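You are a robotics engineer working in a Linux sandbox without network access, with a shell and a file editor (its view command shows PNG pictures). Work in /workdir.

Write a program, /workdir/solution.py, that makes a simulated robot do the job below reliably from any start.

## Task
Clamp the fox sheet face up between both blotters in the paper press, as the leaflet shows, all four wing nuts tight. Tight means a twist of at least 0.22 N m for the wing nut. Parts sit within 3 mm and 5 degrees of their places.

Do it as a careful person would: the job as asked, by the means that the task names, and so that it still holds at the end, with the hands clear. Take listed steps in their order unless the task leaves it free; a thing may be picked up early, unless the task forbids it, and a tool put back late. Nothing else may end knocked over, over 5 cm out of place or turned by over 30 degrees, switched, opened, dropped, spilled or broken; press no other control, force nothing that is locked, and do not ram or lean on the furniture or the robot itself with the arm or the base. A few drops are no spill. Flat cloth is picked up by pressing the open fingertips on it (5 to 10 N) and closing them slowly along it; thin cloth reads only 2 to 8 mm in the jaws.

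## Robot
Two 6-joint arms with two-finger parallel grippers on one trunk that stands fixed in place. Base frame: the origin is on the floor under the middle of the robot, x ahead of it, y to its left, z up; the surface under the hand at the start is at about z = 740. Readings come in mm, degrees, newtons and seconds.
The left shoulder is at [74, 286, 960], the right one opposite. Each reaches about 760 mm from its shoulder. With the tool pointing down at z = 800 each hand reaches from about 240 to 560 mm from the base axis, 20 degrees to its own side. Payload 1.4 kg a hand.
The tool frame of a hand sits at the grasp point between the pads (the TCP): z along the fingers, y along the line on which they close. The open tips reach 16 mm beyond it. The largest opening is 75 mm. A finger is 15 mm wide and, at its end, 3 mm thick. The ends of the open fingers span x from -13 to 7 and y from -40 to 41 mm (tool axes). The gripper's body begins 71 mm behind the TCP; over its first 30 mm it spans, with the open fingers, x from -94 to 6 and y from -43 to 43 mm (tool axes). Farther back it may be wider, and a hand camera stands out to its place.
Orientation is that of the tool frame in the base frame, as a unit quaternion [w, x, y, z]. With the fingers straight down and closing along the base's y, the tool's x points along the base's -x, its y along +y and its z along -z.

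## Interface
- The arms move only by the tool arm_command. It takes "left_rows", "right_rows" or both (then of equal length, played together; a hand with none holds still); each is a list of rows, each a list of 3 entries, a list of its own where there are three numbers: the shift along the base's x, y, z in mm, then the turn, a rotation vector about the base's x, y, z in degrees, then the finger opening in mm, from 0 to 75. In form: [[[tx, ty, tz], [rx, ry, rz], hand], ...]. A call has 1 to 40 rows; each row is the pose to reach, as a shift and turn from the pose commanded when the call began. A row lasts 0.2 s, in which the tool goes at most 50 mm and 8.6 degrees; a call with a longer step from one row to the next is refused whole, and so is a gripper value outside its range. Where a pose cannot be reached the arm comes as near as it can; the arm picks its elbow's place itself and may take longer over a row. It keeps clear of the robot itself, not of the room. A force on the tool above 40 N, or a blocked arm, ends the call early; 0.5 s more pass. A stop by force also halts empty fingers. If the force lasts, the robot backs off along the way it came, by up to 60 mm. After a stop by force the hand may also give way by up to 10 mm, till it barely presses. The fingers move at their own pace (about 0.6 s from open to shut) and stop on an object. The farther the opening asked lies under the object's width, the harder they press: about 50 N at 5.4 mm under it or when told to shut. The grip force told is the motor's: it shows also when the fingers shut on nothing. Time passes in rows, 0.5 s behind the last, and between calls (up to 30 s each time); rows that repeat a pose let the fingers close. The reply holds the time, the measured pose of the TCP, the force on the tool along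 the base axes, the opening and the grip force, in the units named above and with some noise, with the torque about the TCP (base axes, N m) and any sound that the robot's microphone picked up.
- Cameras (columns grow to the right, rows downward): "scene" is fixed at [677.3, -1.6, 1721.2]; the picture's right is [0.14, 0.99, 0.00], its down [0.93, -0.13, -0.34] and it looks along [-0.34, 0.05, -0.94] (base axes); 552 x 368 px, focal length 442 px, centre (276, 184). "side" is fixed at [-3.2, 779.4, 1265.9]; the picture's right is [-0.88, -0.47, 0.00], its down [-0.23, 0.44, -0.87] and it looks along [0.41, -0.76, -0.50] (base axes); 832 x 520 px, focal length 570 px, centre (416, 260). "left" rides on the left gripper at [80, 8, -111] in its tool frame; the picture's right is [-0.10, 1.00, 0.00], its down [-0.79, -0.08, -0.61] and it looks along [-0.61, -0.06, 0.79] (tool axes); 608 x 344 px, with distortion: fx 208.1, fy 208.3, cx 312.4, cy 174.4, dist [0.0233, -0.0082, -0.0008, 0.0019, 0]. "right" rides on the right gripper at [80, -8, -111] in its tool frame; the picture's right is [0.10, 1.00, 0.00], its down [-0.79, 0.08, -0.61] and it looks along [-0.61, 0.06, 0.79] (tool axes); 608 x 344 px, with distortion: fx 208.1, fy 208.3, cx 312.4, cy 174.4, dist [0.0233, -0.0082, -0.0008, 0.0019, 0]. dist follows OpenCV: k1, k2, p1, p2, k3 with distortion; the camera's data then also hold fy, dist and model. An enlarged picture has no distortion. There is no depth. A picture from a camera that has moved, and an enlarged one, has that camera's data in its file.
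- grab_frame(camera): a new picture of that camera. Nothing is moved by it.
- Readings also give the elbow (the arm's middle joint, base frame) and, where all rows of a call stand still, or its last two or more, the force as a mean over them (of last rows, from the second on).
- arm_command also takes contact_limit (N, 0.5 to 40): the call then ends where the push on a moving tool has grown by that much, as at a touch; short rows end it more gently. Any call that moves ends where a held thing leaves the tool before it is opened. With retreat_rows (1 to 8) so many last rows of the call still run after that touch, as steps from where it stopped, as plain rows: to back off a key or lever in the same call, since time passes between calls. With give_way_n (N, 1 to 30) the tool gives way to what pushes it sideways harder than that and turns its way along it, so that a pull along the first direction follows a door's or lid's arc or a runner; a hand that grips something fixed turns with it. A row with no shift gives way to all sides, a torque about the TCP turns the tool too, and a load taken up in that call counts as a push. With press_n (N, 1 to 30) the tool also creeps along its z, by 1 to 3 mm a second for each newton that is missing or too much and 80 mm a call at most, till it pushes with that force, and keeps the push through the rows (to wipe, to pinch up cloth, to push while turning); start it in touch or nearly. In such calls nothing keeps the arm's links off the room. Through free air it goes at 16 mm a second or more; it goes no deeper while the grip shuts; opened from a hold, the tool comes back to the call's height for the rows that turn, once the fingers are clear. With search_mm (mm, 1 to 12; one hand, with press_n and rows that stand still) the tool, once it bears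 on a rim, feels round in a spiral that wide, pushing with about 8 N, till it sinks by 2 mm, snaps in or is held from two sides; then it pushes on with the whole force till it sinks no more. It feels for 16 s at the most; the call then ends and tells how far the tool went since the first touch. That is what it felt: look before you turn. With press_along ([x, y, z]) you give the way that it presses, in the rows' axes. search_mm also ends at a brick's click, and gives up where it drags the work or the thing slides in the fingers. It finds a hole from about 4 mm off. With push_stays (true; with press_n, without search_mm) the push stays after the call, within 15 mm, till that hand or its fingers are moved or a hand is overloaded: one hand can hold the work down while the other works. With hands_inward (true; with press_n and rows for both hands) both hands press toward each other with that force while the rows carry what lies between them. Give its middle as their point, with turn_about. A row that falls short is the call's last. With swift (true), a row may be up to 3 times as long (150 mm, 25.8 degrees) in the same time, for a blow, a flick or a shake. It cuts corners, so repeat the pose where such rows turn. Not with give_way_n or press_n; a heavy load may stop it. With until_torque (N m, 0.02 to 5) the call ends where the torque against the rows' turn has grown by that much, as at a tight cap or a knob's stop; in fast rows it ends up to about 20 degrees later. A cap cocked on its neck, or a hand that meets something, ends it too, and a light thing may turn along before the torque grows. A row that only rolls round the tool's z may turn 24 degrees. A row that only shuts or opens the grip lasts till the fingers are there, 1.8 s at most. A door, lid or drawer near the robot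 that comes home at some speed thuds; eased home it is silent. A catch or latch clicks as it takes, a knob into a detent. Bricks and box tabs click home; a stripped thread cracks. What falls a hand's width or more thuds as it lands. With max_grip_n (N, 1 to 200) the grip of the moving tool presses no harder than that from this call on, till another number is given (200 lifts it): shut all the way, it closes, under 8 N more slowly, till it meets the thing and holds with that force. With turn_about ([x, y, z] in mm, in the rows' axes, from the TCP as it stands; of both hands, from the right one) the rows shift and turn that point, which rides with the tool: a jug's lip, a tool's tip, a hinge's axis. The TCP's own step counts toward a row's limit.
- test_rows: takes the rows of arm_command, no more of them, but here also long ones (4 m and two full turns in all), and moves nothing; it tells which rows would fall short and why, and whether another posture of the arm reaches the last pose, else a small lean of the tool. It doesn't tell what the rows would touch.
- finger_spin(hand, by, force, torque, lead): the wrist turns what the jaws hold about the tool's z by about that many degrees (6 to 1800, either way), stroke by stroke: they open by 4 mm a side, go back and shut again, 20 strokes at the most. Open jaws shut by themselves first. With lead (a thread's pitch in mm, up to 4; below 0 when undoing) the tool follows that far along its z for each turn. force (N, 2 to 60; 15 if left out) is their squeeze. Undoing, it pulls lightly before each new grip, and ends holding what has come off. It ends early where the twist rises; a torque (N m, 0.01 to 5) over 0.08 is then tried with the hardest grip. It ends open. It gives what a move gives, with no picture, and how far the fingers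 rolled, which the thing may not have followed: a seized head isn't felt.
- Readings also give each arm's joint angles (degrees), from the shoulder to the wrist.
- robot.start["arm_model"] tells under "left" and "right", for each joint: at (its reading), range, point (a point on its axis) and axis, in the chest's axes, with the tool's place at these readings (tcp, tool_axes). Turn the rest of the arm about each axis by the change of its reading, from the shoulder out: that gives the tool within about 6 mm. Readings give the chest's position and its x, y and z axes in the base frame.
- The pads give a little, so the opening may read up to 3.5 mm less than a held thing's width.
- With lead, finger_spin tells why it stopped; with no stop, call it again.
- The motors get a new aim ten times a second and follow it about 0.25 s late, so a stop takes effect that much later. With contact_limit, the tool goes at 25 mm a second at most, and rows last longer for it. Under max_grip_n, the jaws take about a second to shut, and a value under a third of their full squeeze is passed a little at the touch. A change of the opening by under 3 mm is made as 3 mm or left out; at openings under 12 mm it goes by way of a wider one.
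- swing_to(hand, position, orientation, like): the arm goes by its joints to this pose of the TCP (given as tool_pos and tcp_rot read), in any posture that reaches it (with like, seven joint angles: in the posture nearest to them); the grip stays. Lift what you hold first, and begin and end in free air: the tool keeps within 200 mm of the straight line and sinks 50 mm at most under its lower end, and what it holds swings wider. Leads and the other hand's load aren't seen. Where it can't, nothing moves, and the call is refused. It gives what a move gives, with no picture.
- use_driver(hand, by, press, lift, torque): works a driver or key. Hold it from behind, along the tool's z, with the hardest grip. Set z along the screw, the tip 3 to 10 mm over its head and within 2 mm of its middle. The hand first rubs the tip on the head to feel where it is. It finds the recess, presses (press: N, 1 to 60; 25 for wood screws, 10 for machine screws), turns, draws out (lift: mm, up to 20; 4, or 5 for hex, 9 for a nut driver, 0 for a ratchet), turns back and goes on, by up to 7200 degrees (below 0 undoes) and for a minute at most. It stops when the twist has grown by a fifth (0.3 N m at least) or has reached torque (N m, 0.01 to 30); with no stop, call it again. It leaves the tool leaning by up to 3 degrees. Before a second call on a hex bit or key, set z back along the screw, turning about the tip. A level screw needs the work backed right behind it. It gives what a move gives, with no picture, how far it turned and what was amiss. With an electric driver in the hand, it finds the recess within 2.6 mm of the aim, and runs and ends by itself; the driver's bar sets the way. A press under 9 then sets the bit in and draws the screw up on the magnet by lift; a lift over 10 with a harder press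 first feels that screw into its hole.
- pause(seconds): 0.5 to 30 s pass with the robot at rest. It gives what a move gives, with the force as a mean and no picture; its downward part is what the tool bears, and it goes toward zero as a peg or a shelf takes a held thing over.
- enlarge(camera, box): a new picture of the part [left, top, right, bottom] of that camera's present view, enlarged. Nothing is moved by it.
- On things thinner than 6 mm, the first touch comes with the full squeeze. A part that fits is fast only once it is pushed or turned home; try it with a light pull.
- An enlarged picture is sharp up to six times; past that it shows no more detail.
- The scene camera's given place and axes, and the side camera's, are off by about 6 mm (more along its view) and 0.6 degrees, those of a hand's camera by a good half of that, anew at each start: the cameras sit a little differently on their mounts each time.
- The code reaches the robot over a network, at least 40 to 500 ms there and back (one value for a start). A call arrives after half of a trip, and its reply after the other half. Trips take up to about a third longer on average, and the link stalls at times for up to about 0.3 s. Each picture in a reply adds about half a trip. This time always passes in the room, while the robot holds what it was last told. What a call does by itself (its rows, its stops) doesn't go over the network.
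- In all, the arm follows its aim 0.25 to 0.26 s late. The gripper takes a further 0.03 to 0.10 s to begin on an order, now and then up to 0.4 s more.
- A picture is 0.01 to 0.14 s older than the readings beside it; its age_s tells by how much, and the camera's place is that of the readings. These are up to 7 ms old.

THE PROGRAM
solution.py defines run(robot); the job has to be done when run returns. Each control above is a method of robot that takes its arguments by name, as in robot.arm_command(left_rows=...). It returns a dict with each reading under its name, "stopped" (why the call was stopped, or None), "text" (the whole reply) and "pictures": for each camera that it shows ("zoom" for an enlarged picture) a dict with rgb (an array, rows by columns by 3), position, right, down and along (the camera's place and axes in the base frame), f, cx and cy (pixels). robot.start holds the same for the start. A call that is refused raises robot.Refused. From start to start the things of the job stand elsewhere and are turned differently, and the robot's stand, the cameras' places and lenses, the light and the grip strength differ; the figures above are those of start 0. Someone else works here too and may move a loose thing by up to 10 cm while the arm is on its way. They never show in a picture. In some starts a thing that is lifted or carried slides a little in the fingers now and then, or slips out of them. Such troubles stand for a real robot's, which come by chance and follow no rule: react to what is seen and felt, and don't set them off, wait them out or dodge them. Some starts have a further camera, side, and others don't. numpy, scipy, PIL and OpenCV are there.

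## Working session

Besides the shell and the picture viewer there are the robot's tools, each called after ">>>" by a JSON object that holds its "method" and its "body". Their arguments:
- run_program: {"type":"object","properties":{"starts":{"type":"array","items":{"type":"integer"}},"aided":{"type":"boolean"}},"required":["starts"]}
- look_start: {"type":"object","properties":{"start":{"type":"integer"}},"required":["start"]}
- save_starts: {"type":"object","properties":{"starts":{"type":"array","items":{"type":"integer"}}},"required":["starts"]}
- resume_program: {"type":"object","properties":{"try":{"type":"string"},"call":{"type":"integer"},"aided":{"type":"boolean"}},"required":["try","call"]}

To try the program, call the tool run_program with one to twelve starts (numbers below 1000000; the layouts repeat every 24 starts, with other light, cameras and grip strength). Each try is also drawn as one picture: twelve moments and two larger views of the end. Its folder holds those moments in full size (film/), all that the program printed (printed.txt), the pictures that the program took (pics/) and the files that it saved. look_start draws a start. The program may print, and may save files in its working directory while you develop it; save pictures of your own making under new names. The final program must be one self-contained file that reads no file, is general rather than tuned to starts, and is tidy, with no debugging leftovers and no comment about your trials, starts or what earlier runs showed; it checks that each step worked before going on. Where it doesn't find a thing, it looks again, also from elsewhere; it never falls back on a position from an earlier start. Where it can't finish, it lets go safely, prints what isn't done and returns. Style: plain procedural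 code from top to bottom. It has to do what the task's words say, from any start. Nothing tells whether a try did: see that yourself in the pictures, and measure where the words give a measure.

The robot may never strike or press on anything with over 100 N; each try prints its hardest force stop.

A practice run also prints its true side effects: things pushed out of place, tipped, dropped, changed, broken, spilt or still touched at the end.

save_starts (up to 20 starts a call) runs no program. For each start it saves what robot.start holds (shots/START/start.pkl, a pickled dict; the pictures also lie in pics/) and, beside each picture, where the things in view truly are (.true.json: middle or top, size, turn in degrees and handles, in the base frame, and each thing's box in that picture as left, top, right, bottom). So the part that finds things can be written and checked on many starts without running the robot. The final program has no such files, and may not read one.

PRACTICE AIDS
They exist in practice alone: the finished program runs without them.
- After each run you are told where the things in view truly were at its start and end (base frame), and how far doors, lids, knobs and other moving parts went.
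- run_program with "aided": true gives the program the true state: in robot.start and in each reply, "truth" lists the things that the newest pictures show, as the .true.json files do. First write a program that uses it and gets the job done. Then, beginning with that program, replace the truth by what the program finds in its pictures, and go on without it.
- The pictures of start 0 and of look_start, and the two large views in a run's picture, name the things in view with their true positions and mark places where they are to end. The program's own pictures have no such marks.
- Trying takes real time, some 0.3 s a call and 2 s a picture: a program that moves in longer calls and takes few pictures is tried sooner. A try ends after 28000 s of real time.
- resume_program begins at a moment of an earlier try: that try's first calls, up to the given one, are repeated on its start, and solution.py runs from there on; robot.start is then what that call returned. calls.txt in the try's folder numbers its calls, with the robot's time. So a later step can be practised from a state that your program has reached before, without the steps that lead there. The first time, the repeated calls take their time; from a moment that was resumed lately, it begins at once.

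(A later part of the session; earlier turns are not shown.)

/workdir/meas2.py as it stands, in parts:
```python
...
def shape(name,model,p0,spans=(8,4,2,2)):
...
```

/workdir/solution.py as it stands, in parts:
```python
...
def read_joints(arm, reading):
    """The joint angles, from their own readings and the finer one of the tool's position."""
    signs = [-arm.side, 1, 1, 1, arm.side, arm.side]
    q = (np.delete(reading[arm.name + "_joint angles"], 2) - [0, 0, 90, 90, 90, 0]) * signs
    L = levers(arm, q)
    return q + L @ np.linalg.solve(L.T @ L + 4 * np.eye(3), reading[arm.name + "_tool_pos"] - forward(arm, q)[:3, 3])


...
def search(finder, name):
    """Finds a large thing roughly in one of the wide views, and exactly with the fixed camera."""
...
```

>>> {"method": "run_program", "body": {"starts": [177,178,188,189,190,191,192,193,194,195,196,197]}}

```text
start 177: the program ran to its end; ended at 675 s after 562 calls; force stops 0; side effects: none; picture: runs/096_start177/film.png
truly, at the start (base frame, mm): press base middle [508.0, 100.0, 776.0], turned -90.0 degrees; blotter middle [533.0, -158.0, 815.0], turned 90.0 degrees; fox sheet middle [533.0, -111.0, 805.0], turned -90.0 degrees; blotter middle [533.0, -208.0, 815.0], turned 90.0 degrees; press plate middle [523.0, 355.0, 767.0], turned -90.0 degrees; spacer washer middle [341.0, 387.0, 752.0], turned 169.0 degrees; spacer washer middle [358.0, 223.0, 752.0], turned 139.0 degrees; spacer washer middle [415.0, 476.0, 752.0], turned 172.0 degrees; spacer washer middle [322.0, 489.0, 749.0], turned 23.0 degrees; wing nut middle [376.0, -60.0, 758.0], turned 160.0 degrees; wing nut middle [376.0, -122.0, 758.0], turned 175.0 degrees; wing nut middle [376.0, -184.0, 758.0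], turned -170.0 degrees; wing nut middle [376.0, -246.0, 758.0], turned -155.0 degrees; press drawing board middle [488.0, 100.0, 744.0], turned -90.0 degrees; sheet holder middle [533.0, -160.0, 762.0], turned -90.0 degrees
truly, at the end (base frame, mm): press base middle [508.0, 100.0, 776.0], turned -90.0 degrees; blotter middle [533.0, -158.0, 815.0], turned 90.0 degrees; fox sheet middle [533.0, -111.0, 805.0], turned -90.0 degrees; blotter middle [533.0, -208.0, 815.0], turned 90.0 degrees; press plate middle [523.0, 355.0, 767.0], turned -90.0 degrees; spacer washer middle [341.0, 387.0, 752.0], turned 169.0 degrees; spacer washer middle [358.0, 223.0, 752.0], turned 139.0 degrees; spacer washer middle [415.0, 476.0, 752.0], turned 172.0 degrees; spacer washer middle [322.0, 489.0, 749.0], turned 23.0 degrees; wing nut middle [376.0, -60.0, 758.0], turned 160.0 degrees; wing nut middle [376.0, -122.0, 758.0], turned 175.0 degrees; wing nut middle [376.0, -184.0, 758.0], turned -170.0 degrees; wing nut middle [376.0, -246.0, 758.0], turned -155.0 degrees
Not done: finding the parts, calibrating the arms, laying the sheets, laying the plate, finding the washers and nuts, putting on the washers, putting on the nuts, tightening the nuts, looking at the press, sliding the press back to its place (the press base was not found).

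start 178: the program ran to its end; ended at 4705 s after 2492 calls; force stops 0; side effects: none; picture: runs/096_start178/film.png
truly, at the start (base frame, mm): press base middle [558.0, 200.0, 776.0], turned -90.0 degrees; blotter middle [583.0, -58.0, 815.0], turned 90.0 degrees; fox sheet middle [583.0, -11.0, 805.0], turned -90.0 degrees; blotter middle [583.0, -108.0, 815.0], turned 90.0 degrees; press plate middle [507.0, 597.0, 767.0], turned -2.0 degrees; spacer washer middle [435.0, 426.0, 752.0], turned 26.0 degrees; spacer washer middle [407.0, 242.0, 752.0], turned 39.0 degrees; spacer washer middle [372.0, 381.0, 749.0], turned -172.0 degrees; spacer washer middle [372.0, 491.0, 749.0], turned 144.0 degrees; wing nut middle [425.0, 49.0, 756.0], turned -112.0 degrees; wing nut middle [426.0, -22.0, 758.0], turned 175.0 degrees; wing nut middle [426.0, -84.0, 758.0], turned -170.0 degrees; wing nut middle [426.0, -146.0, 758.0], turned -155.0 degrees; folded shirt middle [503.0, -544.0, 771.0], turned -89.0 degrees; folded shirt middle [513.0, -540.0, 750.0], turned -91.0 degrees; press drawing board middle [538.0, 200.0, 744.0], turned -90.0 degrees
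truly, at the end (base frame, mm): press base middle [422.0, 306.0, 775.0], turned -94.0 degrees; blotter middle [423.0, 306.0, 770.0], turned -94.0 degrees; fox sheet middle [425.0, 306.0, 771.0], turned -93.0 degrees; blotter middle [423.0, 304.0, 778.0], turned -94.0 degrees; press plate middle [421.0, 305.0, 797.0], turned -94.0 degrees; spacer washer middle [329.0, 388.0, 786.0], turned 131.0 degrees; spacer washer middle [318.0, 238.0, 786.0], turned 6.0 degrees; spacer washer middle [463.0, 230.0, 798.0], turned -118.0 degrees; spacer washer middle [524.0, 373.0, 802.0], turned -177.0 degrees; wing nut middle [329.0, 388.0, 801.0], turned 171.0 degrees; wing nut middle [319.0, 238.0, 801.0], turned -103.0 degrees; wing nut middle [514.0, 224.0, 812.0], turned 64.0 degrees; wing nut middle [426.0, -146.0, 758.0], turned -155.0 degrees
Not done: putting on the nuts, tightening the nuts, looking at the press, sliding the press back to its place (no washer shows under a nut).

start 188: the program ran to its end; ended at 590 s after 488 calls; force stops 0; side effects: none; picture: runs/096_start188/film.png
truly, at the start (base frame, mm): press base middle [466.0, 19.0, 776.0], turned -89.0 degrees; blotter middle [483.0, -208.0, 815.0], turned 90.0 degrees; fox sheet middle [483.0, -161.0, 805.0], turned -90.0 degrees; blotter middle [483.0, -258.0, 815.0], turned 90.0 degrees; press plate middle [481.0, 369.0, 767.0], turned -177.0 degrees; spacer washer middle [274.0, 245.0, 750.0], turned 97.0 degrees; spacer washer middle [493.0, 209.0, 752.0], turned 146.0 degrees; spacer washer middle [447.0, 212.0, 752.0], turned -120.0 degrees; spacer washer middle [326.0, 214.0, 752.0], turned 162.0 degrees; wing nut middle [326.0, -110.0, 758.0], turned 160.0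 degrees; wing nut middle [326.0, -172.0, 758.0], turned 175.0 degrees; wing nut middle [309.0, -216.0, 756.0], turned -65.0 degrees; wing nut middle [327.0, -280.0, 756.0], turned -84.0 degrees; press drawing board middle [438.0, 50.0, 744.0], turned -90.0 degrees; sheet holder middle [483.0, -210.0, 762.0], turned -90.0 degrees; leaflet middle [738.0, 100.0, 873.0], turned -97.0 degrees
truly, at the end (base frame, mm): press base middle [466.0, 19.0, 776.0], turned -89.0 degrees; blotter middle [467.0, 19.0, 771.0], turned -89.0 degrees; fox sheet middle [466.0, 20.0, 772.0], turned -89.0 degrees; blotter middle [464.0, 41.0, 774.0], turned -90.0 degrees; press plate middle [481.0, 369.0, 767.0], turned -176.0 degrees; spacer washer middle [274.0, 245.0, 750.0], turned 98.0 degrees; spacer washer middle [493.0, 209.0, 752.0], turned 146.0 degrees; spacer washer middle [447.0, 212.0, 752.0], turned -120.0 degrees; spacer washer middle [326.0, 214.0, 752.0], turned 163.0 degrees; wing nut middle [326.0, -110.0, 758.0], turned 160.0 degrees; wing nut middle [326.0, -172.0, 758.0], turned 175.0 degrees; wing nut middle [310.0, -218.0, 756.0], turned -65.0 degrees; wing nut middle [328.0, -282.0, 756.0], turned -84.0 degrees; folded shirt middle [403.0, -695.0, 771.0], turned -89.0 degrees; folded shirt middle [413.0, -691.0, 750.0], turned -91.0 degrees
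Not done: laying the sheets, laying the plate, finding the washers and nuts, putting on the washers, putting on the nuts, tightening the nuts, looking at the press, sliding the press back to its place (the base is not where it was).

start 189: the program ran to its end; ended at 2175 s after 1233 calls; force stops 0; side effects: none; picture: runs/096_start189/film.png
truly, at the start (base frame, mm): press base middle [558.0, 50.0, 776.0], turned -90.0 degrees; blotter middle [583.0, -208.0, 815.0], turned 90.0 degrees; fox sheet middle [583.0, -161.0, 805.0], turned -90.0 degrees; blotter middle [583.0, -258.0, 815.0], turned 90.0 degrees; press plate middle [540.0, 258.0, 767.0], turned 92.0 degrees; spacer washer middle [469.0, 449.0, 750.0], turned -118.0 degrees; spacer washer middle [396.0, 437.0, 752.0], turned 159.0 degrees; spacer washer middle [397.0, 74.0, 752.0], turned 99.0 degrees; spacer washer middle [530.0, 449.0, 750.0], turned -57.0 degrees; wing nut middle [426.0, -110.0, 758.0], turned 160.0 degrees; wing nut middle [425.0, -189.0, 756.0], turned 91.0 degrees; wing nut middle [426.0, -234.0, 758.0], turned -170.0 degrees; wing nut middle [426.0, -296.0, 758.0], turned -155.0 degrees; sheet holder middle [583.0, -210.0, 762.0], turned -90.0 degrees; press drawing board middle [538.0, 50.0, 744.0], turned -90.0 degrees
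truly, at the end (base frame, mm): press base middle [554.0, 49.0, 775.0], turned -92.0 degrees; blotter middle [554.0, 48.0, 770.0], turned -94.0 degrees; fox sheet middle [552.0, 49.0, 771.0], turned -93.0 degrees; blotter middle [553.0, 48.0, 773.0], turned -93.0 degrees; press plate middle [553.0, 49.0, 793.0], turned 88.0 degrees; spacer washer middle [655.0, 121.0, 791.0], turned 139.0 degrees; spacer washer middle [458.0, 127.0, 789.0], turned 85.0 degrees; spacer washer middle [454.0, -22.0, 789.0], turned -10.0 degrees; spacer washer middle [649.0, -29.0, 791.0], turned -174.0 degrees; wing nut middle [654.0, 121.0, 805.0], turned -163.0 degrees; wing nut middle [458.0, 127.0, 803.0], turned -131.0 degrees; wing nut middle [454.0, -23.0, 803.0], turned 125.0 degrees; wing nut middle [650.0, -29.0, 805.0], turned -119.0 degrees
The press is loaded and its four nuts are tight.

start 190: the program ran to its end; ended at 1811 s after 1073 calls; force stops 0; side effects: none; picture: runs/096_start190/film.png
truly, at the start (base frame, mm): press base middle [433.0, 144.0, 776.0], turned 179.0 degrees; blotter middle [483.0, -108.0, 815.0], turned 90.0 degrees; fox sheet middle [483.0, -61.0, 805.0], turned -90.0 degrees; blotter middle [483.0, -158.0, 815.0], turned 90.0 degrees; press plate middle [498.0, 431.0, 767.0], turned -170.0 degrees; spacer washer middle [325.0, 481.0, 752.0], turned -121.0 degrees; spacer washer middle [351.0, 336.0, 752.0], turned 56.0 degrees; spacer washer middle [300.0, 223.0, 752.0], turned -87.0 degrees; spacer washer middle [274.0, 388.0, 750.0], turned 90.0 degrees; wing nut middle [334.0, -39.0, 756.0], turned -6.0 degrees; wing nut middle [326.0, -72.0, 758.0], turned 175.0 degrees; wing nut middle [326.0, -134.0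, 758.0], turned -170.0 degrees; wing nut middle [326.0, -180.0, 756.0], turned -162.0 degrees; press drawing board middle [438.0, 150.0, 744.0], turned -90.0 degrees; folded shirt middle [403.0, -595.0, 771.0], turned -89.0 degrees; folded shirt middle [413.0, -591.0, 750.0], turned -91.0 degrees
truly, at the end (base frame, mm): press base middle [434.0, 145.0, 776.0], turned 180.0 degrees; blotter middle [435.0, 144.0, 771.0], turned 180.0 degrees; fox sheet middle [433.0, 146.0, 772.0], turned 179.0 degrees; blotter middle [435.0, 146.0, 774.0], turned 179.0 degrees; press plate middle [434.0, 145.0, 794.0], turned 180.0 degrees; spacer washer middle [360.0, 47.0, 791.0], turned 159.0 degrees; spacer washer middle [359.0, 243.0, 791.0], turned 55.0 degrees; spacer washer middle [510.0, 242.0, 791.0], turned 29.0 degrees; spacer washer middle [509.0, 47.0, 791.0], turned 52.0 degrees; wing nut middle [359.0, 47.0, 805.0], turned 18.0 degrees; wing nut middle [509.0, 46.0, 805.0], turned -142.0 degrees; wing nut middle [359.0, 243.0, 805.0], turned -121.0 degrees; wing nut middle [509.0, 242.0, 805.0], turned -120.0 degrees; folded shirt middle [403.0, -595.0, 771.0], turned -89.0 degrees; folded shirt middle [413.0, -591.0, 750.0], turned -91.0 degrees
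The press is loaded and its four nuts are tight.

start 191: the program ran to its end; ended at 2352 s after 1124 calls; force stops 0; side effects: none; picture: runs/096_start191/film.png
truly, at the start (base frame, mm): press base middle [532.0, 166.0, 776.0], turned 75.0 degrees; blotter middle [583.0, -108.0, 815.0], turned 90.0 degrees; fox sheet middle [583.0, -61.0, 805.0], turned -90.0 degrees; blotter middle [583.0, -158.0, 815.0], turned 90.0 degrees; press plate middle [573.0, 405.0, 767.0], turned -90.0 degrees; spacer washer middle [392.0, 496.0, 752.0], turned 5.0 degrees; spacer washer middle [461.0, 531.0, 752.0], turned -157.0 degrees; spacer washer middle [405.0, 366.0, 752.0], turned -55.0 degrees; spacer washer middle [417.0, 419.0, 752.0], turned 179.0 degrees; wing nut middle [426.0, -10.0, 758.0], turned 160.0 degrees; wing nut middle [426.0, -72.0, 758.0], turned 175.0 degrees; wing nut middle [426.0, -134.0, 758.0], turned -170.0 degrees; wing nut middle [442.0, -212.0, 756.0], turned 35.0 degrees; press drawing board middle [538.0, 150.0, 744.0], turned -90.0 degrees; sheet holder middle [583.0, -110.0, 762.0], turned -90.0 degrees
truly, at the end (base frame, mm): press base middle [536.0, 169.0, 775.0], turned 76.0 degrees; blotter middle [537.0, 169.0, 770.0], turned -103.0 degrees; fox sheet middle [537.0, 169.0, 771.0], turned -103.0 degrees; blotter middle [536.0, 169.0, 773.0], turned -103.0 degrees; press plate middle [535.0, 170.0, 793.0], turned -104.0 degrees; spacer washer middle [460.0, 266.0, 788.0], turned -57.0 degrees; spacer washer middle [613.0, 73.0, 791.0], turned 133.0 degrees; spacer washer middle [423.0, 121.0, 788.0], turned -93.0 degrees; spacer washer middle [649.0, 218.0, 791.0], turned 142.0 degrees; wing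 nut middle [422.0, 121.0, 803.0], turned -159.0 degrees; wing nut middle [649.0, 218.0, 805.0], turned -116.0 degrees; wing nut middle [459.0, 266.0, 803.0], turned -113.0 degrees; wing nut middle [612.0, 73.0, 805.0], turned 23.0 degrees
The press is loaded and its four nuts are tight.

start 192: the program ran to its end; ended at 2189 s after 1340 calls; force stops 0; side effects: none; picture: runs/096_start192/film.png
truly, at the start (base frame, mm): press base middle [503.0, 34.0, 776.0], turned -87.0 degrees; blotter middle [483.0, -158.0, 815.0], turned 90.0 degrees; fox sheet middle [483.0, -111.0, 805.0], turned -90.0 degrees; blotter middle [483.0, -208.0, 815.0], turned 90.0 degrees; press plate middle [469.0, 273.0, 767.0], turned -3.0 degrees; spacer washer middle [349.0, 74.0, 752.0], turned 48.0 degrees; spacer washer middle [344.0, 22.0, 752.0], turned -143.0 degrees; spacer washer middle [281.0, 168.0, 752.0], turned 123.0 degrees; spacer washer middle [295.0, 432.0, 752.0], turned 133.0 degrees; wing nut middle [342.0, -73.0, 756.0], turned 87.0 degrees; wing nut middle [326.0, -122.0, 758.0], turned 175.0 degrees; wing nut middle [326.0, -184.0, 758.0], turned -170.0 degrees; wing nut middle [326.0, -246.0, 758.0], turned -155.0 degrees; press drawing board middle [438.0, 100.0, 744.0], turned -90.0 degrees; sheet holder middle [483.0, -160.0, 762.0], turned -90.0 degrees
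truly, at the end (base frame, mm): press base middle [513.0, 37.0, 776.0], turned -86.0 degrees; blotter middle [512.0, 36.0, 771.0], turned -89.0 degrees; fox sheet middle [513.0, 35.0, 772.0], turned -87.0 degrees; blotter middle [513.0, 36.0, 774.0], turned -88.0 degrees; press plate middle [513.0, 37.0, 794.0], turned -87.0 degrees; spacer washer middle [605.0, 118.0, 791.0], turned 36.0 degrees; spacer washer middle [411.0, 106.0, 791.0], turned -35.0 degrees; spacer washer middle [420.0, -44.0, 791.0], turned 159.0 degrees; spacer washer middle [616.0, -31.0, 791.0], turned 9.0 degrees; wing nut middle [410.0, 106.0, 805.0], turned -134.0 degrees; wing nut middle [606.0, 118.0, 805.0], turned -132.0 degrees; wing nut middle [615.0, -31.0, 805.0], turned -131.0 degrees; wing nut middle [420.0, -44.0, 805.0], turned -49.0 degrees; folded shirt middle [403.0, -645.0, 771.0], turned -89.0 degrees
The press is loaded and its four nuts are tight.

start 193: the program ran to its end; ended at 2126 s after 1124 calls; force stops 0; side effects: none; picture: runs/096_start193/film.png
truly, at the start (base frame, mm): press base middle [508.0, 200.0, 776.0], turned -90.0 degrees; blotter middle [533.0, -58.0, 815.0], turned 90.0 degrees; fox sheet middle [533.0, -11.0, 805.0], turned -90.0 degrees; blotter middle [533.0, -108.0, 815.0], turned 90.0 degrees; press plate middle [523.0, 455.0, 767.0], turned -90.0 degrees; spacer washer middle [474.0, 327.0, 752.0], turned 33.0 degrees; spacer washer middle [334.0, 592.0, 752.0], turned -153.0 degrees; spacer washer middle [394.0, 600.0, 749.0], turned 162.0 degrees; spacer washer middle [375.0, 382.0, 752.0], turned -24.0 degrees; wing nut middle [376.0, 40.0, 758.0], turned 160.0 degrees; wing nut middle [370.0,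 0.0, 756.0], turned 20.0 degrees; wing nut middle [376.0, -84.0, 758.0], turned -170.0 degrees; wing nut middle [387.0, -160.0, 756.0], turned 90.0 degrees; folded shirt middle [453.0, -545.0, 771.0], turned -89.0 degrees; folded shirt middle [463.0, -540.0, 750.0], turned -91.0 degrees; press drawing board middle [488.0, 200.0, 744.0], turned -90.0 degrees
truly, at the end (base frame, mm): press base middle [512.0, 202.0, 776.0], turned -91.0 degrees; blotter middle [512.0, 201.0, 771.0], turned -91.0 degrees; fox sheet middle [512.0, 203.0, 772.0], turned -91.0 degrees; blotter middle [513.0, 203.0, 774.0], turned -90.0 degrees; press plate middle [513.0, 202.0, 794.0], turned -90.0 degrees; spacer washer middle [416.0, 279.0, 791.0], turned -54.0 degrees; spacer washer middle [612.0, 275.0, 791.0], turned 155.0 degrees; spacer washer middle [610.0, 125.0, 791.0], turned 55.0 degrees; spacer washer middle [413.0, 129.0, 791.0], turned -74.0 degrees; wing nut middle [413.0, 128.0, 805.0], turned -139.0 degrees; wing nut middle [415.0, 278.0, 805.0], turned 72.0 degrees; wing nut middle [611.0, 276.0, 805.0], turned -110.0 degrees; wing nut middle [609.0, 126.0, 805.0], turned -143.0 degrees
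A part shifted in the fingers as it was set down.
A part shifted in the fingers as it was set down.
The press is loaded and its four nuts are tight.

start 194: the program ran to its end; ended at 1847 s after 1091 calls; force stops 0; side effects: none; picture: runs/096_start194/film.png
truly, at the start (base frame, mm): press base middle [508.0, 200.0, 776.0], turned -90.0 degrees; blotter middle [533.0, -58.0, 815.0], turned 90.0 degrees; fox sheet middle [533.0, -11.0, 805.0], turned -90.0 degrees; blotter middle [533.0, -108.0, 815.0], turned 90.0 degrees; press plate middle [539.0, 542.0, 767.0], turned 0.0 degrees; spacer washer middle [341.0, 211.0, 752.0], turned 87.0 degrees; spacer washer middle [355.0, 321.0, 752.0], turned -81.0 degrees; spacer washer middle [375.0, 427.0, 752.0], turned 71.0 degrees; spacer washer middle [332.0, 544.0, 752.0], turned -70.0 degrees; wing nut middle [377.0, 20.0, 756.0], turned 148.0 degrees; wing nut middle [376.0, -22.0, 758.0], turned 175.0 degrees; wing nut middle [369.0, -100.0, 756.0], turned 14.0 degrees; wing nut middle [376.0, -146.0, 758.0], turned -155.0 degrees; press drawing board middle [488.0, 200.0, 744.0], turned -90.0 degrees; sheet holder middle [533.0, -60.0, 762.0], turned -90.0 degrees
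truly, at the end (base frame, mm): press base middle [509.0, 204.0, 775.0], turned -91.0 degrees; blotter middle [509.0, 205.0, 770.0], turned -90.0 degrees; fox sheet middle [509.0, 205.0, 771.0], turned -90.0 degrees; blotter middle [510.0, 203.0, 773.0], turned -91.0 degrees; press plate middle [508.0, 205.0, 793.0], turned -91.0 degrees; spacer washer middle [410.0, 132.0, 789.0], turned 177.0 degrees; spacer washer middle [412.0, 281.0, 789.0], turned -51.0 degrees; spacer washer middle [608.0, 278.0, 791.0], turned 47.0 degrees; spacer washer middle [605.0, 128.0, 791.0], turned 151.0 degrees; wing nut middle [409.0, 131.0, 803.0], turned -115.0 degrees; wing nut middle [607.0, 278.0, 805.0], turned -121.0 degrees; wing nut middle [411.0, 281.0, 803.0], turned 84.0 degrees; wing nut middle [605.0, 128.0, 805.0], turned -173.0 degrees; folded shirt middle [453.0, -545.0, 771.0], turned -89.0 degrees
The press is loaded and its four nuts are tight.

start 195: the program ran to its end; ended at 1752 s after 1064 calls; force stops 0; side effects: none; picture: runs/096_start195/film.png
truly, at the start (base frame, mm): press base middle [558.0, 150.0, 776.0], turned -90.0 degrees; blotter middle [583.0, -108.0, 815.0], turned 90.0 degrees; fox sheet middle [583.0, -61.0, 805.0], turned -90.0 degrees; blotter middle [583.0, -158.0, 815.0], turned 90.0 degrees; press plate middle [597.0, 409.0, 767.0], turned -86.0 degrees; spacer washer middle [384.0, 523.0, 752.0], turned -89.0 degrees; spacer washer middle [381.0, 188.0, 752.0], turned 137.0 degrees; spacer washer middle [374.0, 273.0, 750.0], turned 17.0 degrees; spacer washer middle [536.0, 539.0, 752.0], turned 101.0 degrees; wing nut middle [426.0, -10.0, 758.0], turned 160.0 degrees; wing nut middle [438.0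, -86.0, 756.0], turned 70.0 degrees; wing nut middle [441.0, -143.0, 756.0], turned -55.0 degrees; wing nut middle [426.0, -196.0, 758.0], turned -155.0 degrees; sheet holder middle [583.0, -110.0, 762.0], turned -90.0 degrees; press drawing board middle [538.0, 150.0, 744.0], turned -90.0 degrees
truly, at the end (base frame, mm): press base middle [567.0, 151.0, 775.0], turned -90.0 degrees; blotter middle [566.0, 151.0, 770.0], turned -90.0 degrees; fox sheet middle [567.0, 151.0, 771.0], turned -91.0 degrees; blotter middle [567.0, 149.0, 773.0], turned -91.0 degrees; press plate middle [566.0, 151.0, 793.0], turned -90.0 degrees; spacer washer middle [469.0, 226.0, 789.0], turned -143.0 degrees; spacer washer middle [469.0, 76.0, 789.0], turned 126.0 degrees; spacer washer middle [664.0, 226.0, 791.0], turned 81.0 degrees; spacer washer middle [665.0, 76.0, 791.0], turned 55.0 degrees; wing nut middle [665.0, 226.0, 805.0], turned -131.0 degrees; wing nut middle [468.0, 76.0, 803.0], turned 57.0 degrees; wing nut middle [469.0, 226.0, 803.0], turned 15.0 degrees; wing nut middle [664.0, 76.0, 805.0], turned -127.0 degrees
A part shifted in the fingers as it was set down.
The press is loaded and its four nuts are tight.

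start 196: the program ran to its end; ended at 2142 s after 1134 calls; force stops 0; side effects: none; picture: runs/096_start196/film.png
truly, at the start (base frame, mm): press base middle [508.0, 150.0, 776.0], turned -90.0 degrees; blotter middle [533.0, -108.0, 815.0], turned 90.0 degrees; fox sheet middle [533.0, -61.0, 805.0], turned -90.0 degrees; blotter middle [533.0, -158.0, 815.0], turned 90.0 degrees; press plate middle [533.0, 407.0, 767.0], turned 83.0 degrees; spacer washer middle [339.0, 289.0, 752.0], turned -62.0 degrees; spacer washer middle [377.0, 518.0, 752.0], turned 159.0 degrees; spacer washer middle [324.0, 164.0, 750.0], turned -43.0 degrees; spacer washer middle [608.0, 272.0, 752.0], turned 99.0 degrees; wing nut middle [376.0, -10.0, 758.0], turned 160.0 degrees; wing nut middle [376.0, -72.0, 758.0], turned 175.0 degrees; wing nut middle [376.0, -134.0, 758.0], turned -170.0 degrees; wing nut middle [376.0, -196.0, 758.0], turned -155.0 degrees; press drawing board middle [488.0, 150.0, 744.0], turned -90.0 degrees; folded shirt middle [453.0, -595.0, 771.0], turned -89.0 degrees; folded shirt middle [463.0, -591.0, 750.0], turned -91.0 degrees
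truly, at the end (base frame, mm): press base middle [507.0, 150.0, 776.0], turned -90.0 degrees; blotter middle [508.0, 150.0, 771.0], turned -91.0 degrees; fox sheet middle [507.0, 148.0, 772.0], turned -90.0 degrees; blotter middle [507.0, 149.0, 774.0], turned -90.0 degrees; press plate middle [507.0, 149.0, 794.0], turned 90.0 degrees; spacer washer middle [409.0, 75.0, 791.0], turned -94.0 degrees; spacer washer middle [410.0, 225.0, 791.0], turned 100.0 degrees; spacer washer middle [604.0, 73.0, 791.0], turned -40.0 degrees; spacer washer middle [605.0, 224.0, 791.0], turned 152.0 degrees; wing nut middle [408.0, 75.0, 805.0], turned 165.0 degrees; wing nut middle [605.0, 224.0, 805.0], turned -122.0 degrees; wing nut middle [409.0, 225.0, 805.0], turned -110.0 degrees; wing nut middle [604.0, 74.0, 805.0], turned -130.0 degrees
The press is loaded and its four nuts are tight.

start 197: the program ran to its end; ended at 2207 s after 1358 calls; force stops 0; side effects: none; picture: runs/096_start197/film.png
truly, at the start (base frame, mm): press base middle [560.0, 167.0, 776.0], turned -91.0 degrees; blotter middle [583.0, -58.0, 815.0], turned 90.0 degrees; fox sheet middle [583.0, -11.0, 805.0], turned -90.0 degrees; blotter middle [583.0, -108.0, 815.0], turned 90.0 degrees; press plate middle [584.0, 480.0, 767.0], turned -96.0 degrees; spacer washer middle [385.0, 338.0, 752.0], turned 45.0 degrees; spacer washer middle [393.0, 550.0, 752.0], turned -98.0 degrees; spacer washer middle [392.0, 230.0, 752.0], turned 52.0 degrees; spacer washer middle [422.0, 598.0, 750.0], turned 114.0 degrees; wing nut middle [426.0, 40.0, 758.0], turned 160.0 degrees; wing nut middle [426.0, -22.0, 758.0], turned 175.0 degrees; wing nut middle [426.0, -84.0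, 758.0], turned -170.0 degrees; wing nut middle [426.0, -146.0, 758.0], turned -155.0 degrees; press drawing board middle [538.0, 200.0, 744.0], turned -90.0 degrees; folded shirt middle [503.0, -544.0, 771.0], turned -89.0 degrees; folded shirt middle [513.0, -540.0, 750.0], turned -91.0 degrees
truly, at the end (base frame, mm): press base middle [559.0, 164.0, 775.0], turned -92.0 degrees; blotter middle [560.0, 165.0, 770.0], turned -93.0 degrees; fox sheet middle [559.0, 162.0, 771.0], turned -92.0 degrees; blotter middle [558.0, 163.0, 773.0], turned -93.0 degrees; press plate middle [558.0, 164.0, 793.0], turned -93.0 degrees; spacer washer middle [464.0, 243.0, 789.0], turned 40.0 degrees; spacer washer middle [653.0, 85.0, 791.0], turned -158.0 degrees; spacer washer middle [458.0, 93.0, 789.0], turned 34.0 degrees; spacer washer middle [659.0, 235.0, 791.0], turned 23.0 degrees; wing nut middle [464.0, 243.0, 803.0], turned -130.0 degrees; wing nut middle [659.0, 235.0, 805.0], turned -124.0 degrees; wing nut middle [458.0, 93.0, 803.0], turned -166.0 degrees; wing nut middle [653.0, 85.0, 805.0], turned -125.0 degrees
The press is loaded and its four nuts are tight.
```

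```bash
cd /workdir; cmp solution.py final_096.py && echo "solution = final_096"; cmp solution.py runs/096_start197/solution.py && echo "same as run"; ls runs/096_start188/pics | grep zoom.png | tail -60 | tr '\n' ' '; echo; tail -45 runs/096_start188/calls.txt | awk '{printf "%s:%s:%s ",$1,$2,$4}'; grep -n "check_base" src/*.py
```

```text
solution = final_096
same as run
428_zoom.png 429_zoom.png 430_zoom.png 431_zoom.png 432_zoom.png 433_zoom.png 434_zoom.png 438_zoom.png 439_zoom.png 448_zoom.png 449_zoom.png 450_zoom.png 451_zoom.png 452_zoom.png 453_zoom.png 454_zoom.png 455_zoom.png 456_zoom.png 457_zoom.png 458_zoom.png 459_zoom.png 460_zoom.png 461_zoom.png 462_zoom.png 466_zoom.png 467_zoom.png 476_zoom.png 477_zoom.png 478_zoom.png 479_zoom.png 480_zoom.png 481_zoom.png 482_zoom.png 483_zoom.png 484_zoom.png 485_zoom.png 486_zoom.png 487_zoom.png 488_zoom.png 489_zoom.png 490_zoom.png 494_zoom.png 495_zoom.png 504_zoom.png 505_zoom.png 506_zoom.png 507_zoom.png 508_zoom.png 509_zoom.png 510_zoom.png 511_zoom.png 512_zoom.png 513_zoom.png 514_zoom.png 515_zoom.png 516_zoom.png 517_zoom.png 518_zoom.png 522_zoom.png 523_zoom.png 
444:533.5:enlarge 445:533.8:enlarge 446:534.2:enlarge 447:537.3:swing_to 448:542.5:arm_command 449:542.7:enlarge 450:543.0:enlarge 451:544.7:pause 452:545.6:arm_command 453:546.4:arm_command 454:548.1:pause 455:549.0:arm_command 456:550.6:arm_command 457:551.5:swing_to 458:556.9:arm_command 459:557.1:enlarge 460:557.6:enlarge 461:558.0:enlarge 462:558.3:enlarge 463:558.9:enlarge 464:559.6:enlarge 465:560.0:enlarge 466:560.3:enlarge 467:560.6:enlarge 468:560.9:enlarge 469:561.1:enlarge 470:561.5:enlarge 471:562.2:enlarge 472:562.5:enlarge 473:562.9:enlarge 474:566.0:swing_to 475:571.2:arm_command 476:571.4:enlarge 477:571.7:enlarge 478:573.6:pause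 479:574.7:arm_command 480:576.1:arm_command 481:578.2:arm_command 482:579.3:arm_command 483:580.3:arm_command 484:581.4:arm_command 485:582.5:arm_command 486:584.1:arm_command 487:585.0:swing_to 488:590.2:arm_command src/h_sheets.py:158:def check_base():
src/h_sheets.py:207:    check_base()
src/h_sheets.py:456:        check_base()
src/i_plate.py:168:    check_base()
```

View /workdir/runs/096_start188/film.png

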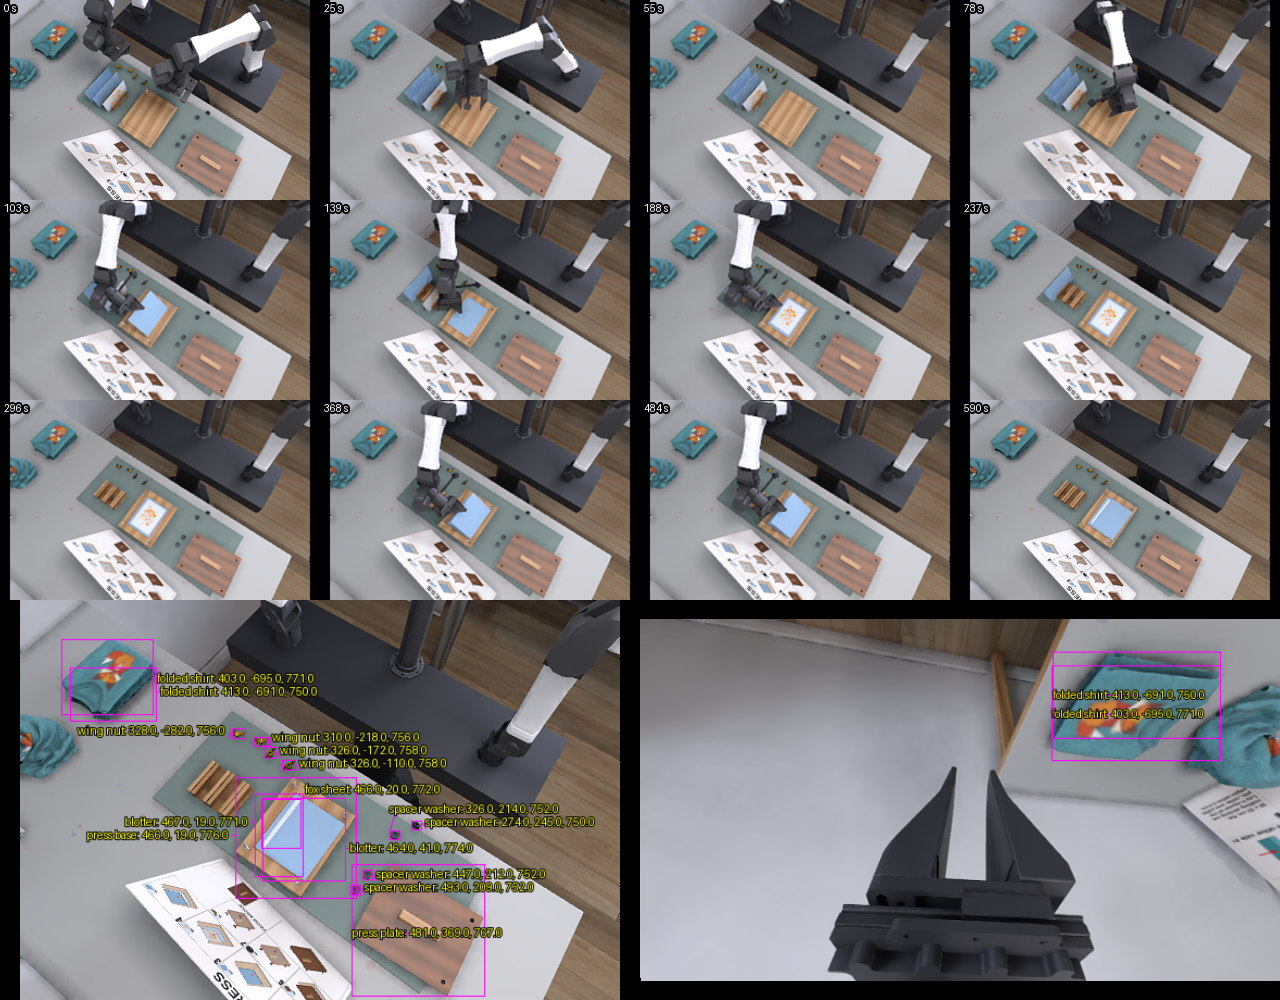

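```bash
cd /workdir; python3 - <<'E'
import glob,json,re,cv2,numpy as np
tiles=[]
for s in range(189,198):
    best=(-1,None)
    fs=sorted(glob.glob(f'runs/096_start{s}/pics/*_zoom.json'),key=lambda f:int(re.search(r'(\d+)_zoom',f).group(1)))
    last=None
    for f in fs[:160]:
        if json.load(open(f))['position'][2]<1400: continue
        im=cv2.imread(f[:-5]+'.png');h,w=im.shape[:2];c=im[h//2-70:h//2+70,w//2-70:w//2+70].astype(float)
        white=((c.min(2)>0.8*c.max(2))&(c.min(2)>110)).mean()
        orange=((c[...,2]>1.5*c[...,0])&(c[...,2]>140)).mean()
        b=im[h//2-140:h//2+140,w//2-140:w//2+140].astype(float)
        blue=(b[...,0]>1.25*b[...,2]).mean()
        if white>0.35 and orange>0.04 and blue>0.04: last=im
    t=cv2.resize(last,(414,276)) if last is not None else np.zeros((276,414,3),'u1')
    cv2.putText(t,str(s),(5,20),0,0.7,(0,0,255),2);tiles.append(t)
cv2.imwrite('pics/fox096.png',np.vstack([np.hstack(tiles[i:i+3]) for i in (0,3,6)]))
E
grep -nE "open\(|pickle|# DEV|truth|imwrite" solution.py | head; python3 -m py_compile solution.py && echo compiles
```

```text
compiles
```

View /workdir/pics/fox096.png

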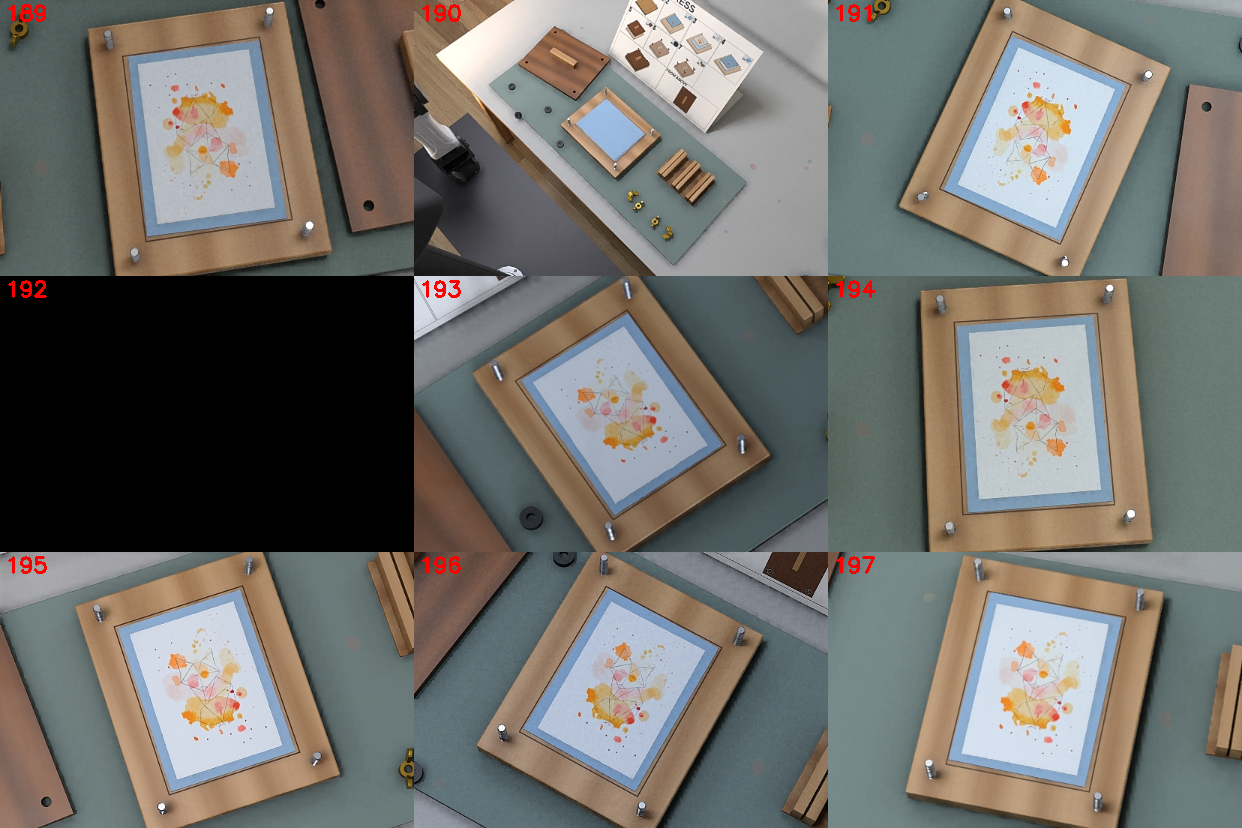

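View /workdir/runs/096_start178/film.png

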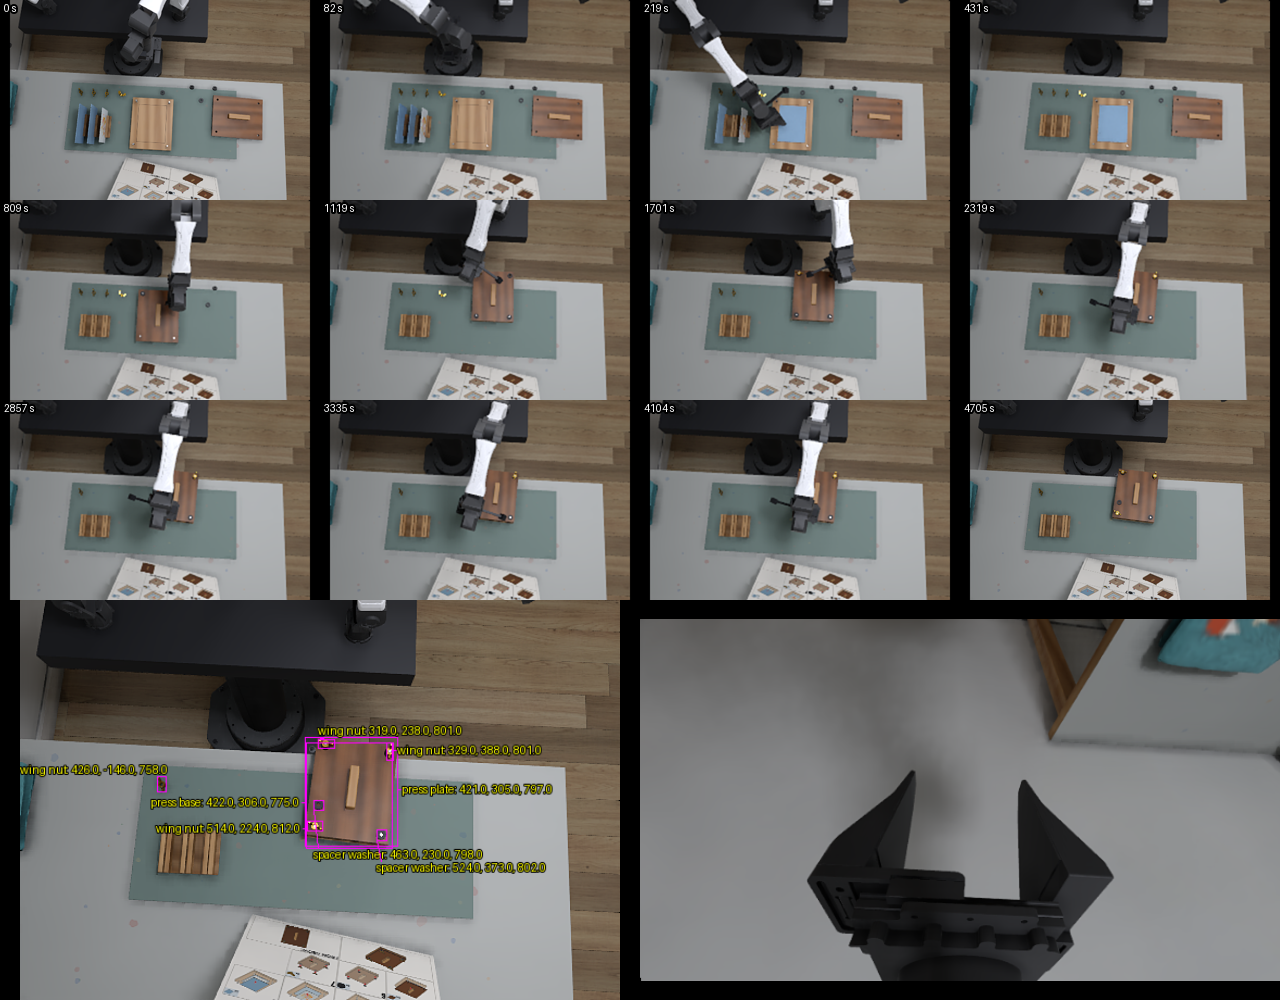

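```bash
cd /workdir; python3 - <<'E'
import glob,json,re,cv2,numpy as np
rows=[]
for s in (190,192):
    fs=sorted(glob.glob(f'runs/096_start{s}/pics/*_zoom.json'),key=lambda f:int(re.search(r'(\d+)_zoom',f).group(1)))
    fs=[f for f in fs[24:110] if json.load(open(f))['position'][2]>1400][:72:3]
    t=[cv2.resize(cv2.imread(f[:-5]+'.png'),(198,132)) for f in fs]
    t+=[np.zeros((132,198,3),'u1')]*(24-len(t))
    cv2.putText(t[0],str(s),(5,20),0,0.7,(0,0,255),2)
    rows+=[np.hstack(t[i:i+8]) for i in (0,8,16)]
cv2.imwrite('pics/fox096b.png',np.vstack(rows))
E
cmp solution.py final_096.py && echo final
```

```text
final
```

View /workdir/pics/fox096b.png

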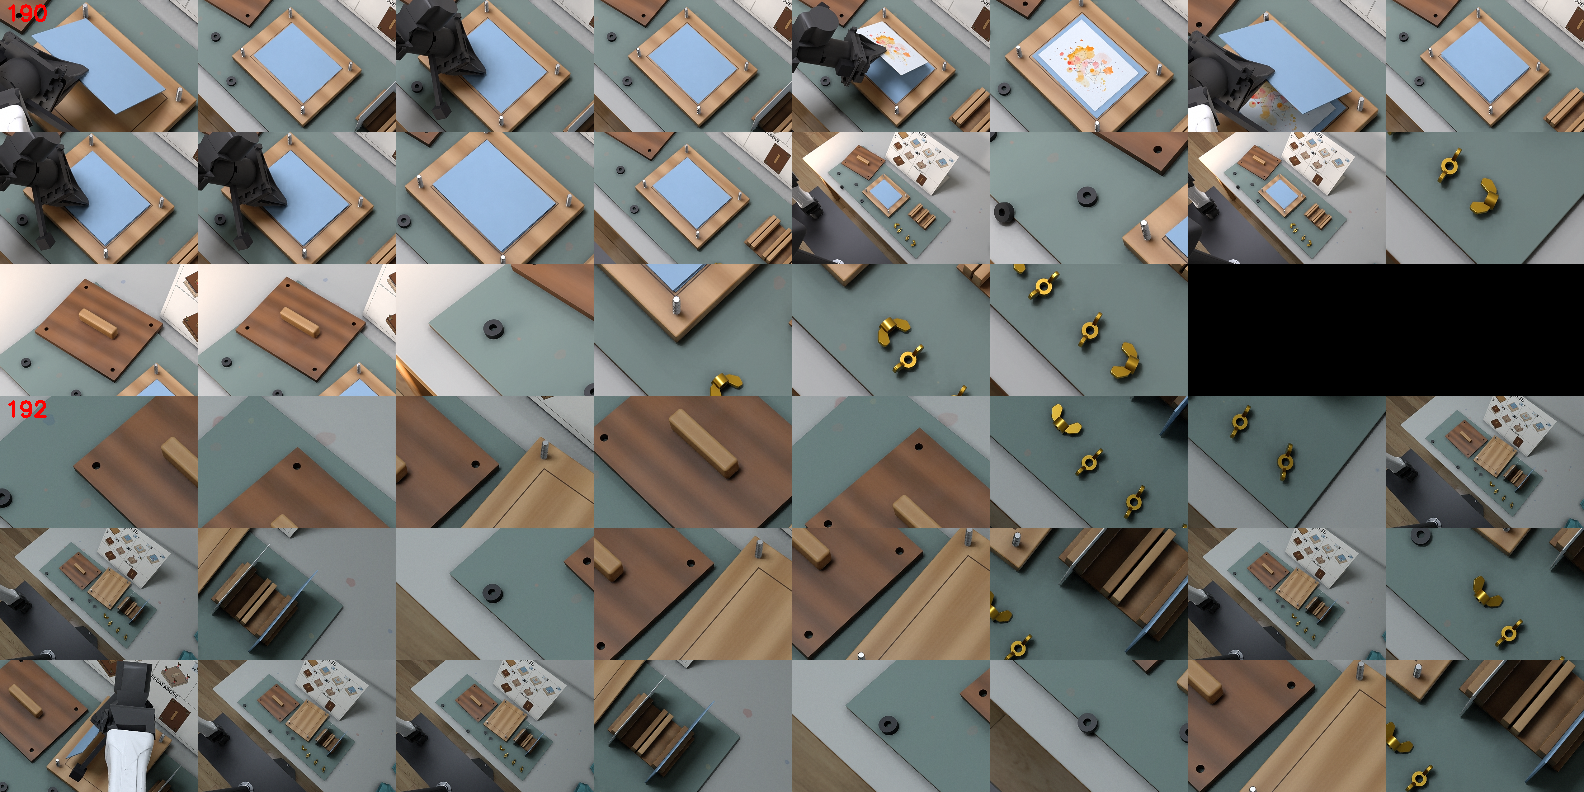

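```bash
cd /workdir; python3 - <<'E'
import glob,json,re,cv2,numpy as np
fs=sorted(glob.glob('runs/096_start192/pics/*_zoom.json'),key=lambda f:int(re.search(r'(\d+)_zoom',f).group(1)))
keep=[]
for f in fs[110:]:
    if json.load(open(f))['position'][2]<1400: continue
    im=cv2.imread(f[:-5]+'.png').astype(float)
    if ((im[...,0]>1.3*im[...,2])&(im[...,0]>1.1*im[...,1])).mean()>0.03: keep.append(f)
keep=keep[::max(1,len(keep)//24+(len(keep)%24>0))][:24]
t=[cv2.resize(cv2.imread(f[:-5]+'.png'),(228,152)) for f in keep]
t+=[np.zeros((152,228,3),'u1')]*(24-len(t))
cv2.imwrite('pics/fox096c.png',np.vstack([np.hstack(t[i:i+6]) for i in (0,6,12,18)]))
E
```

```text
(no output)
```

View /workdir/pics/fox096c.png

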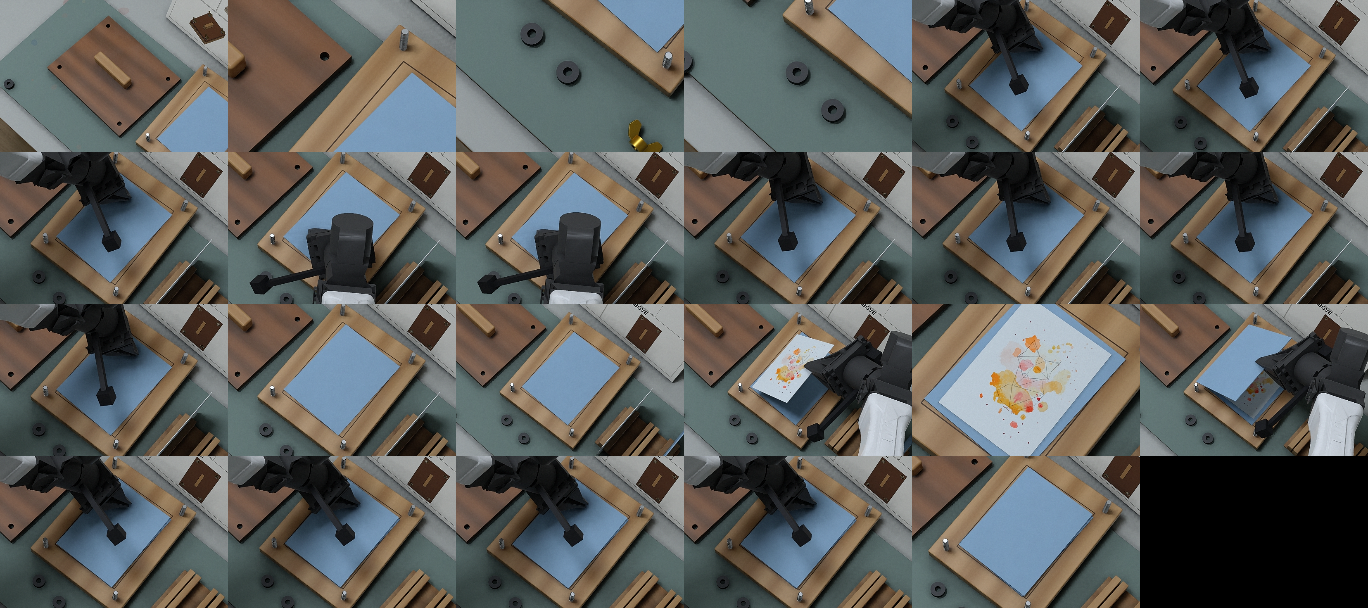

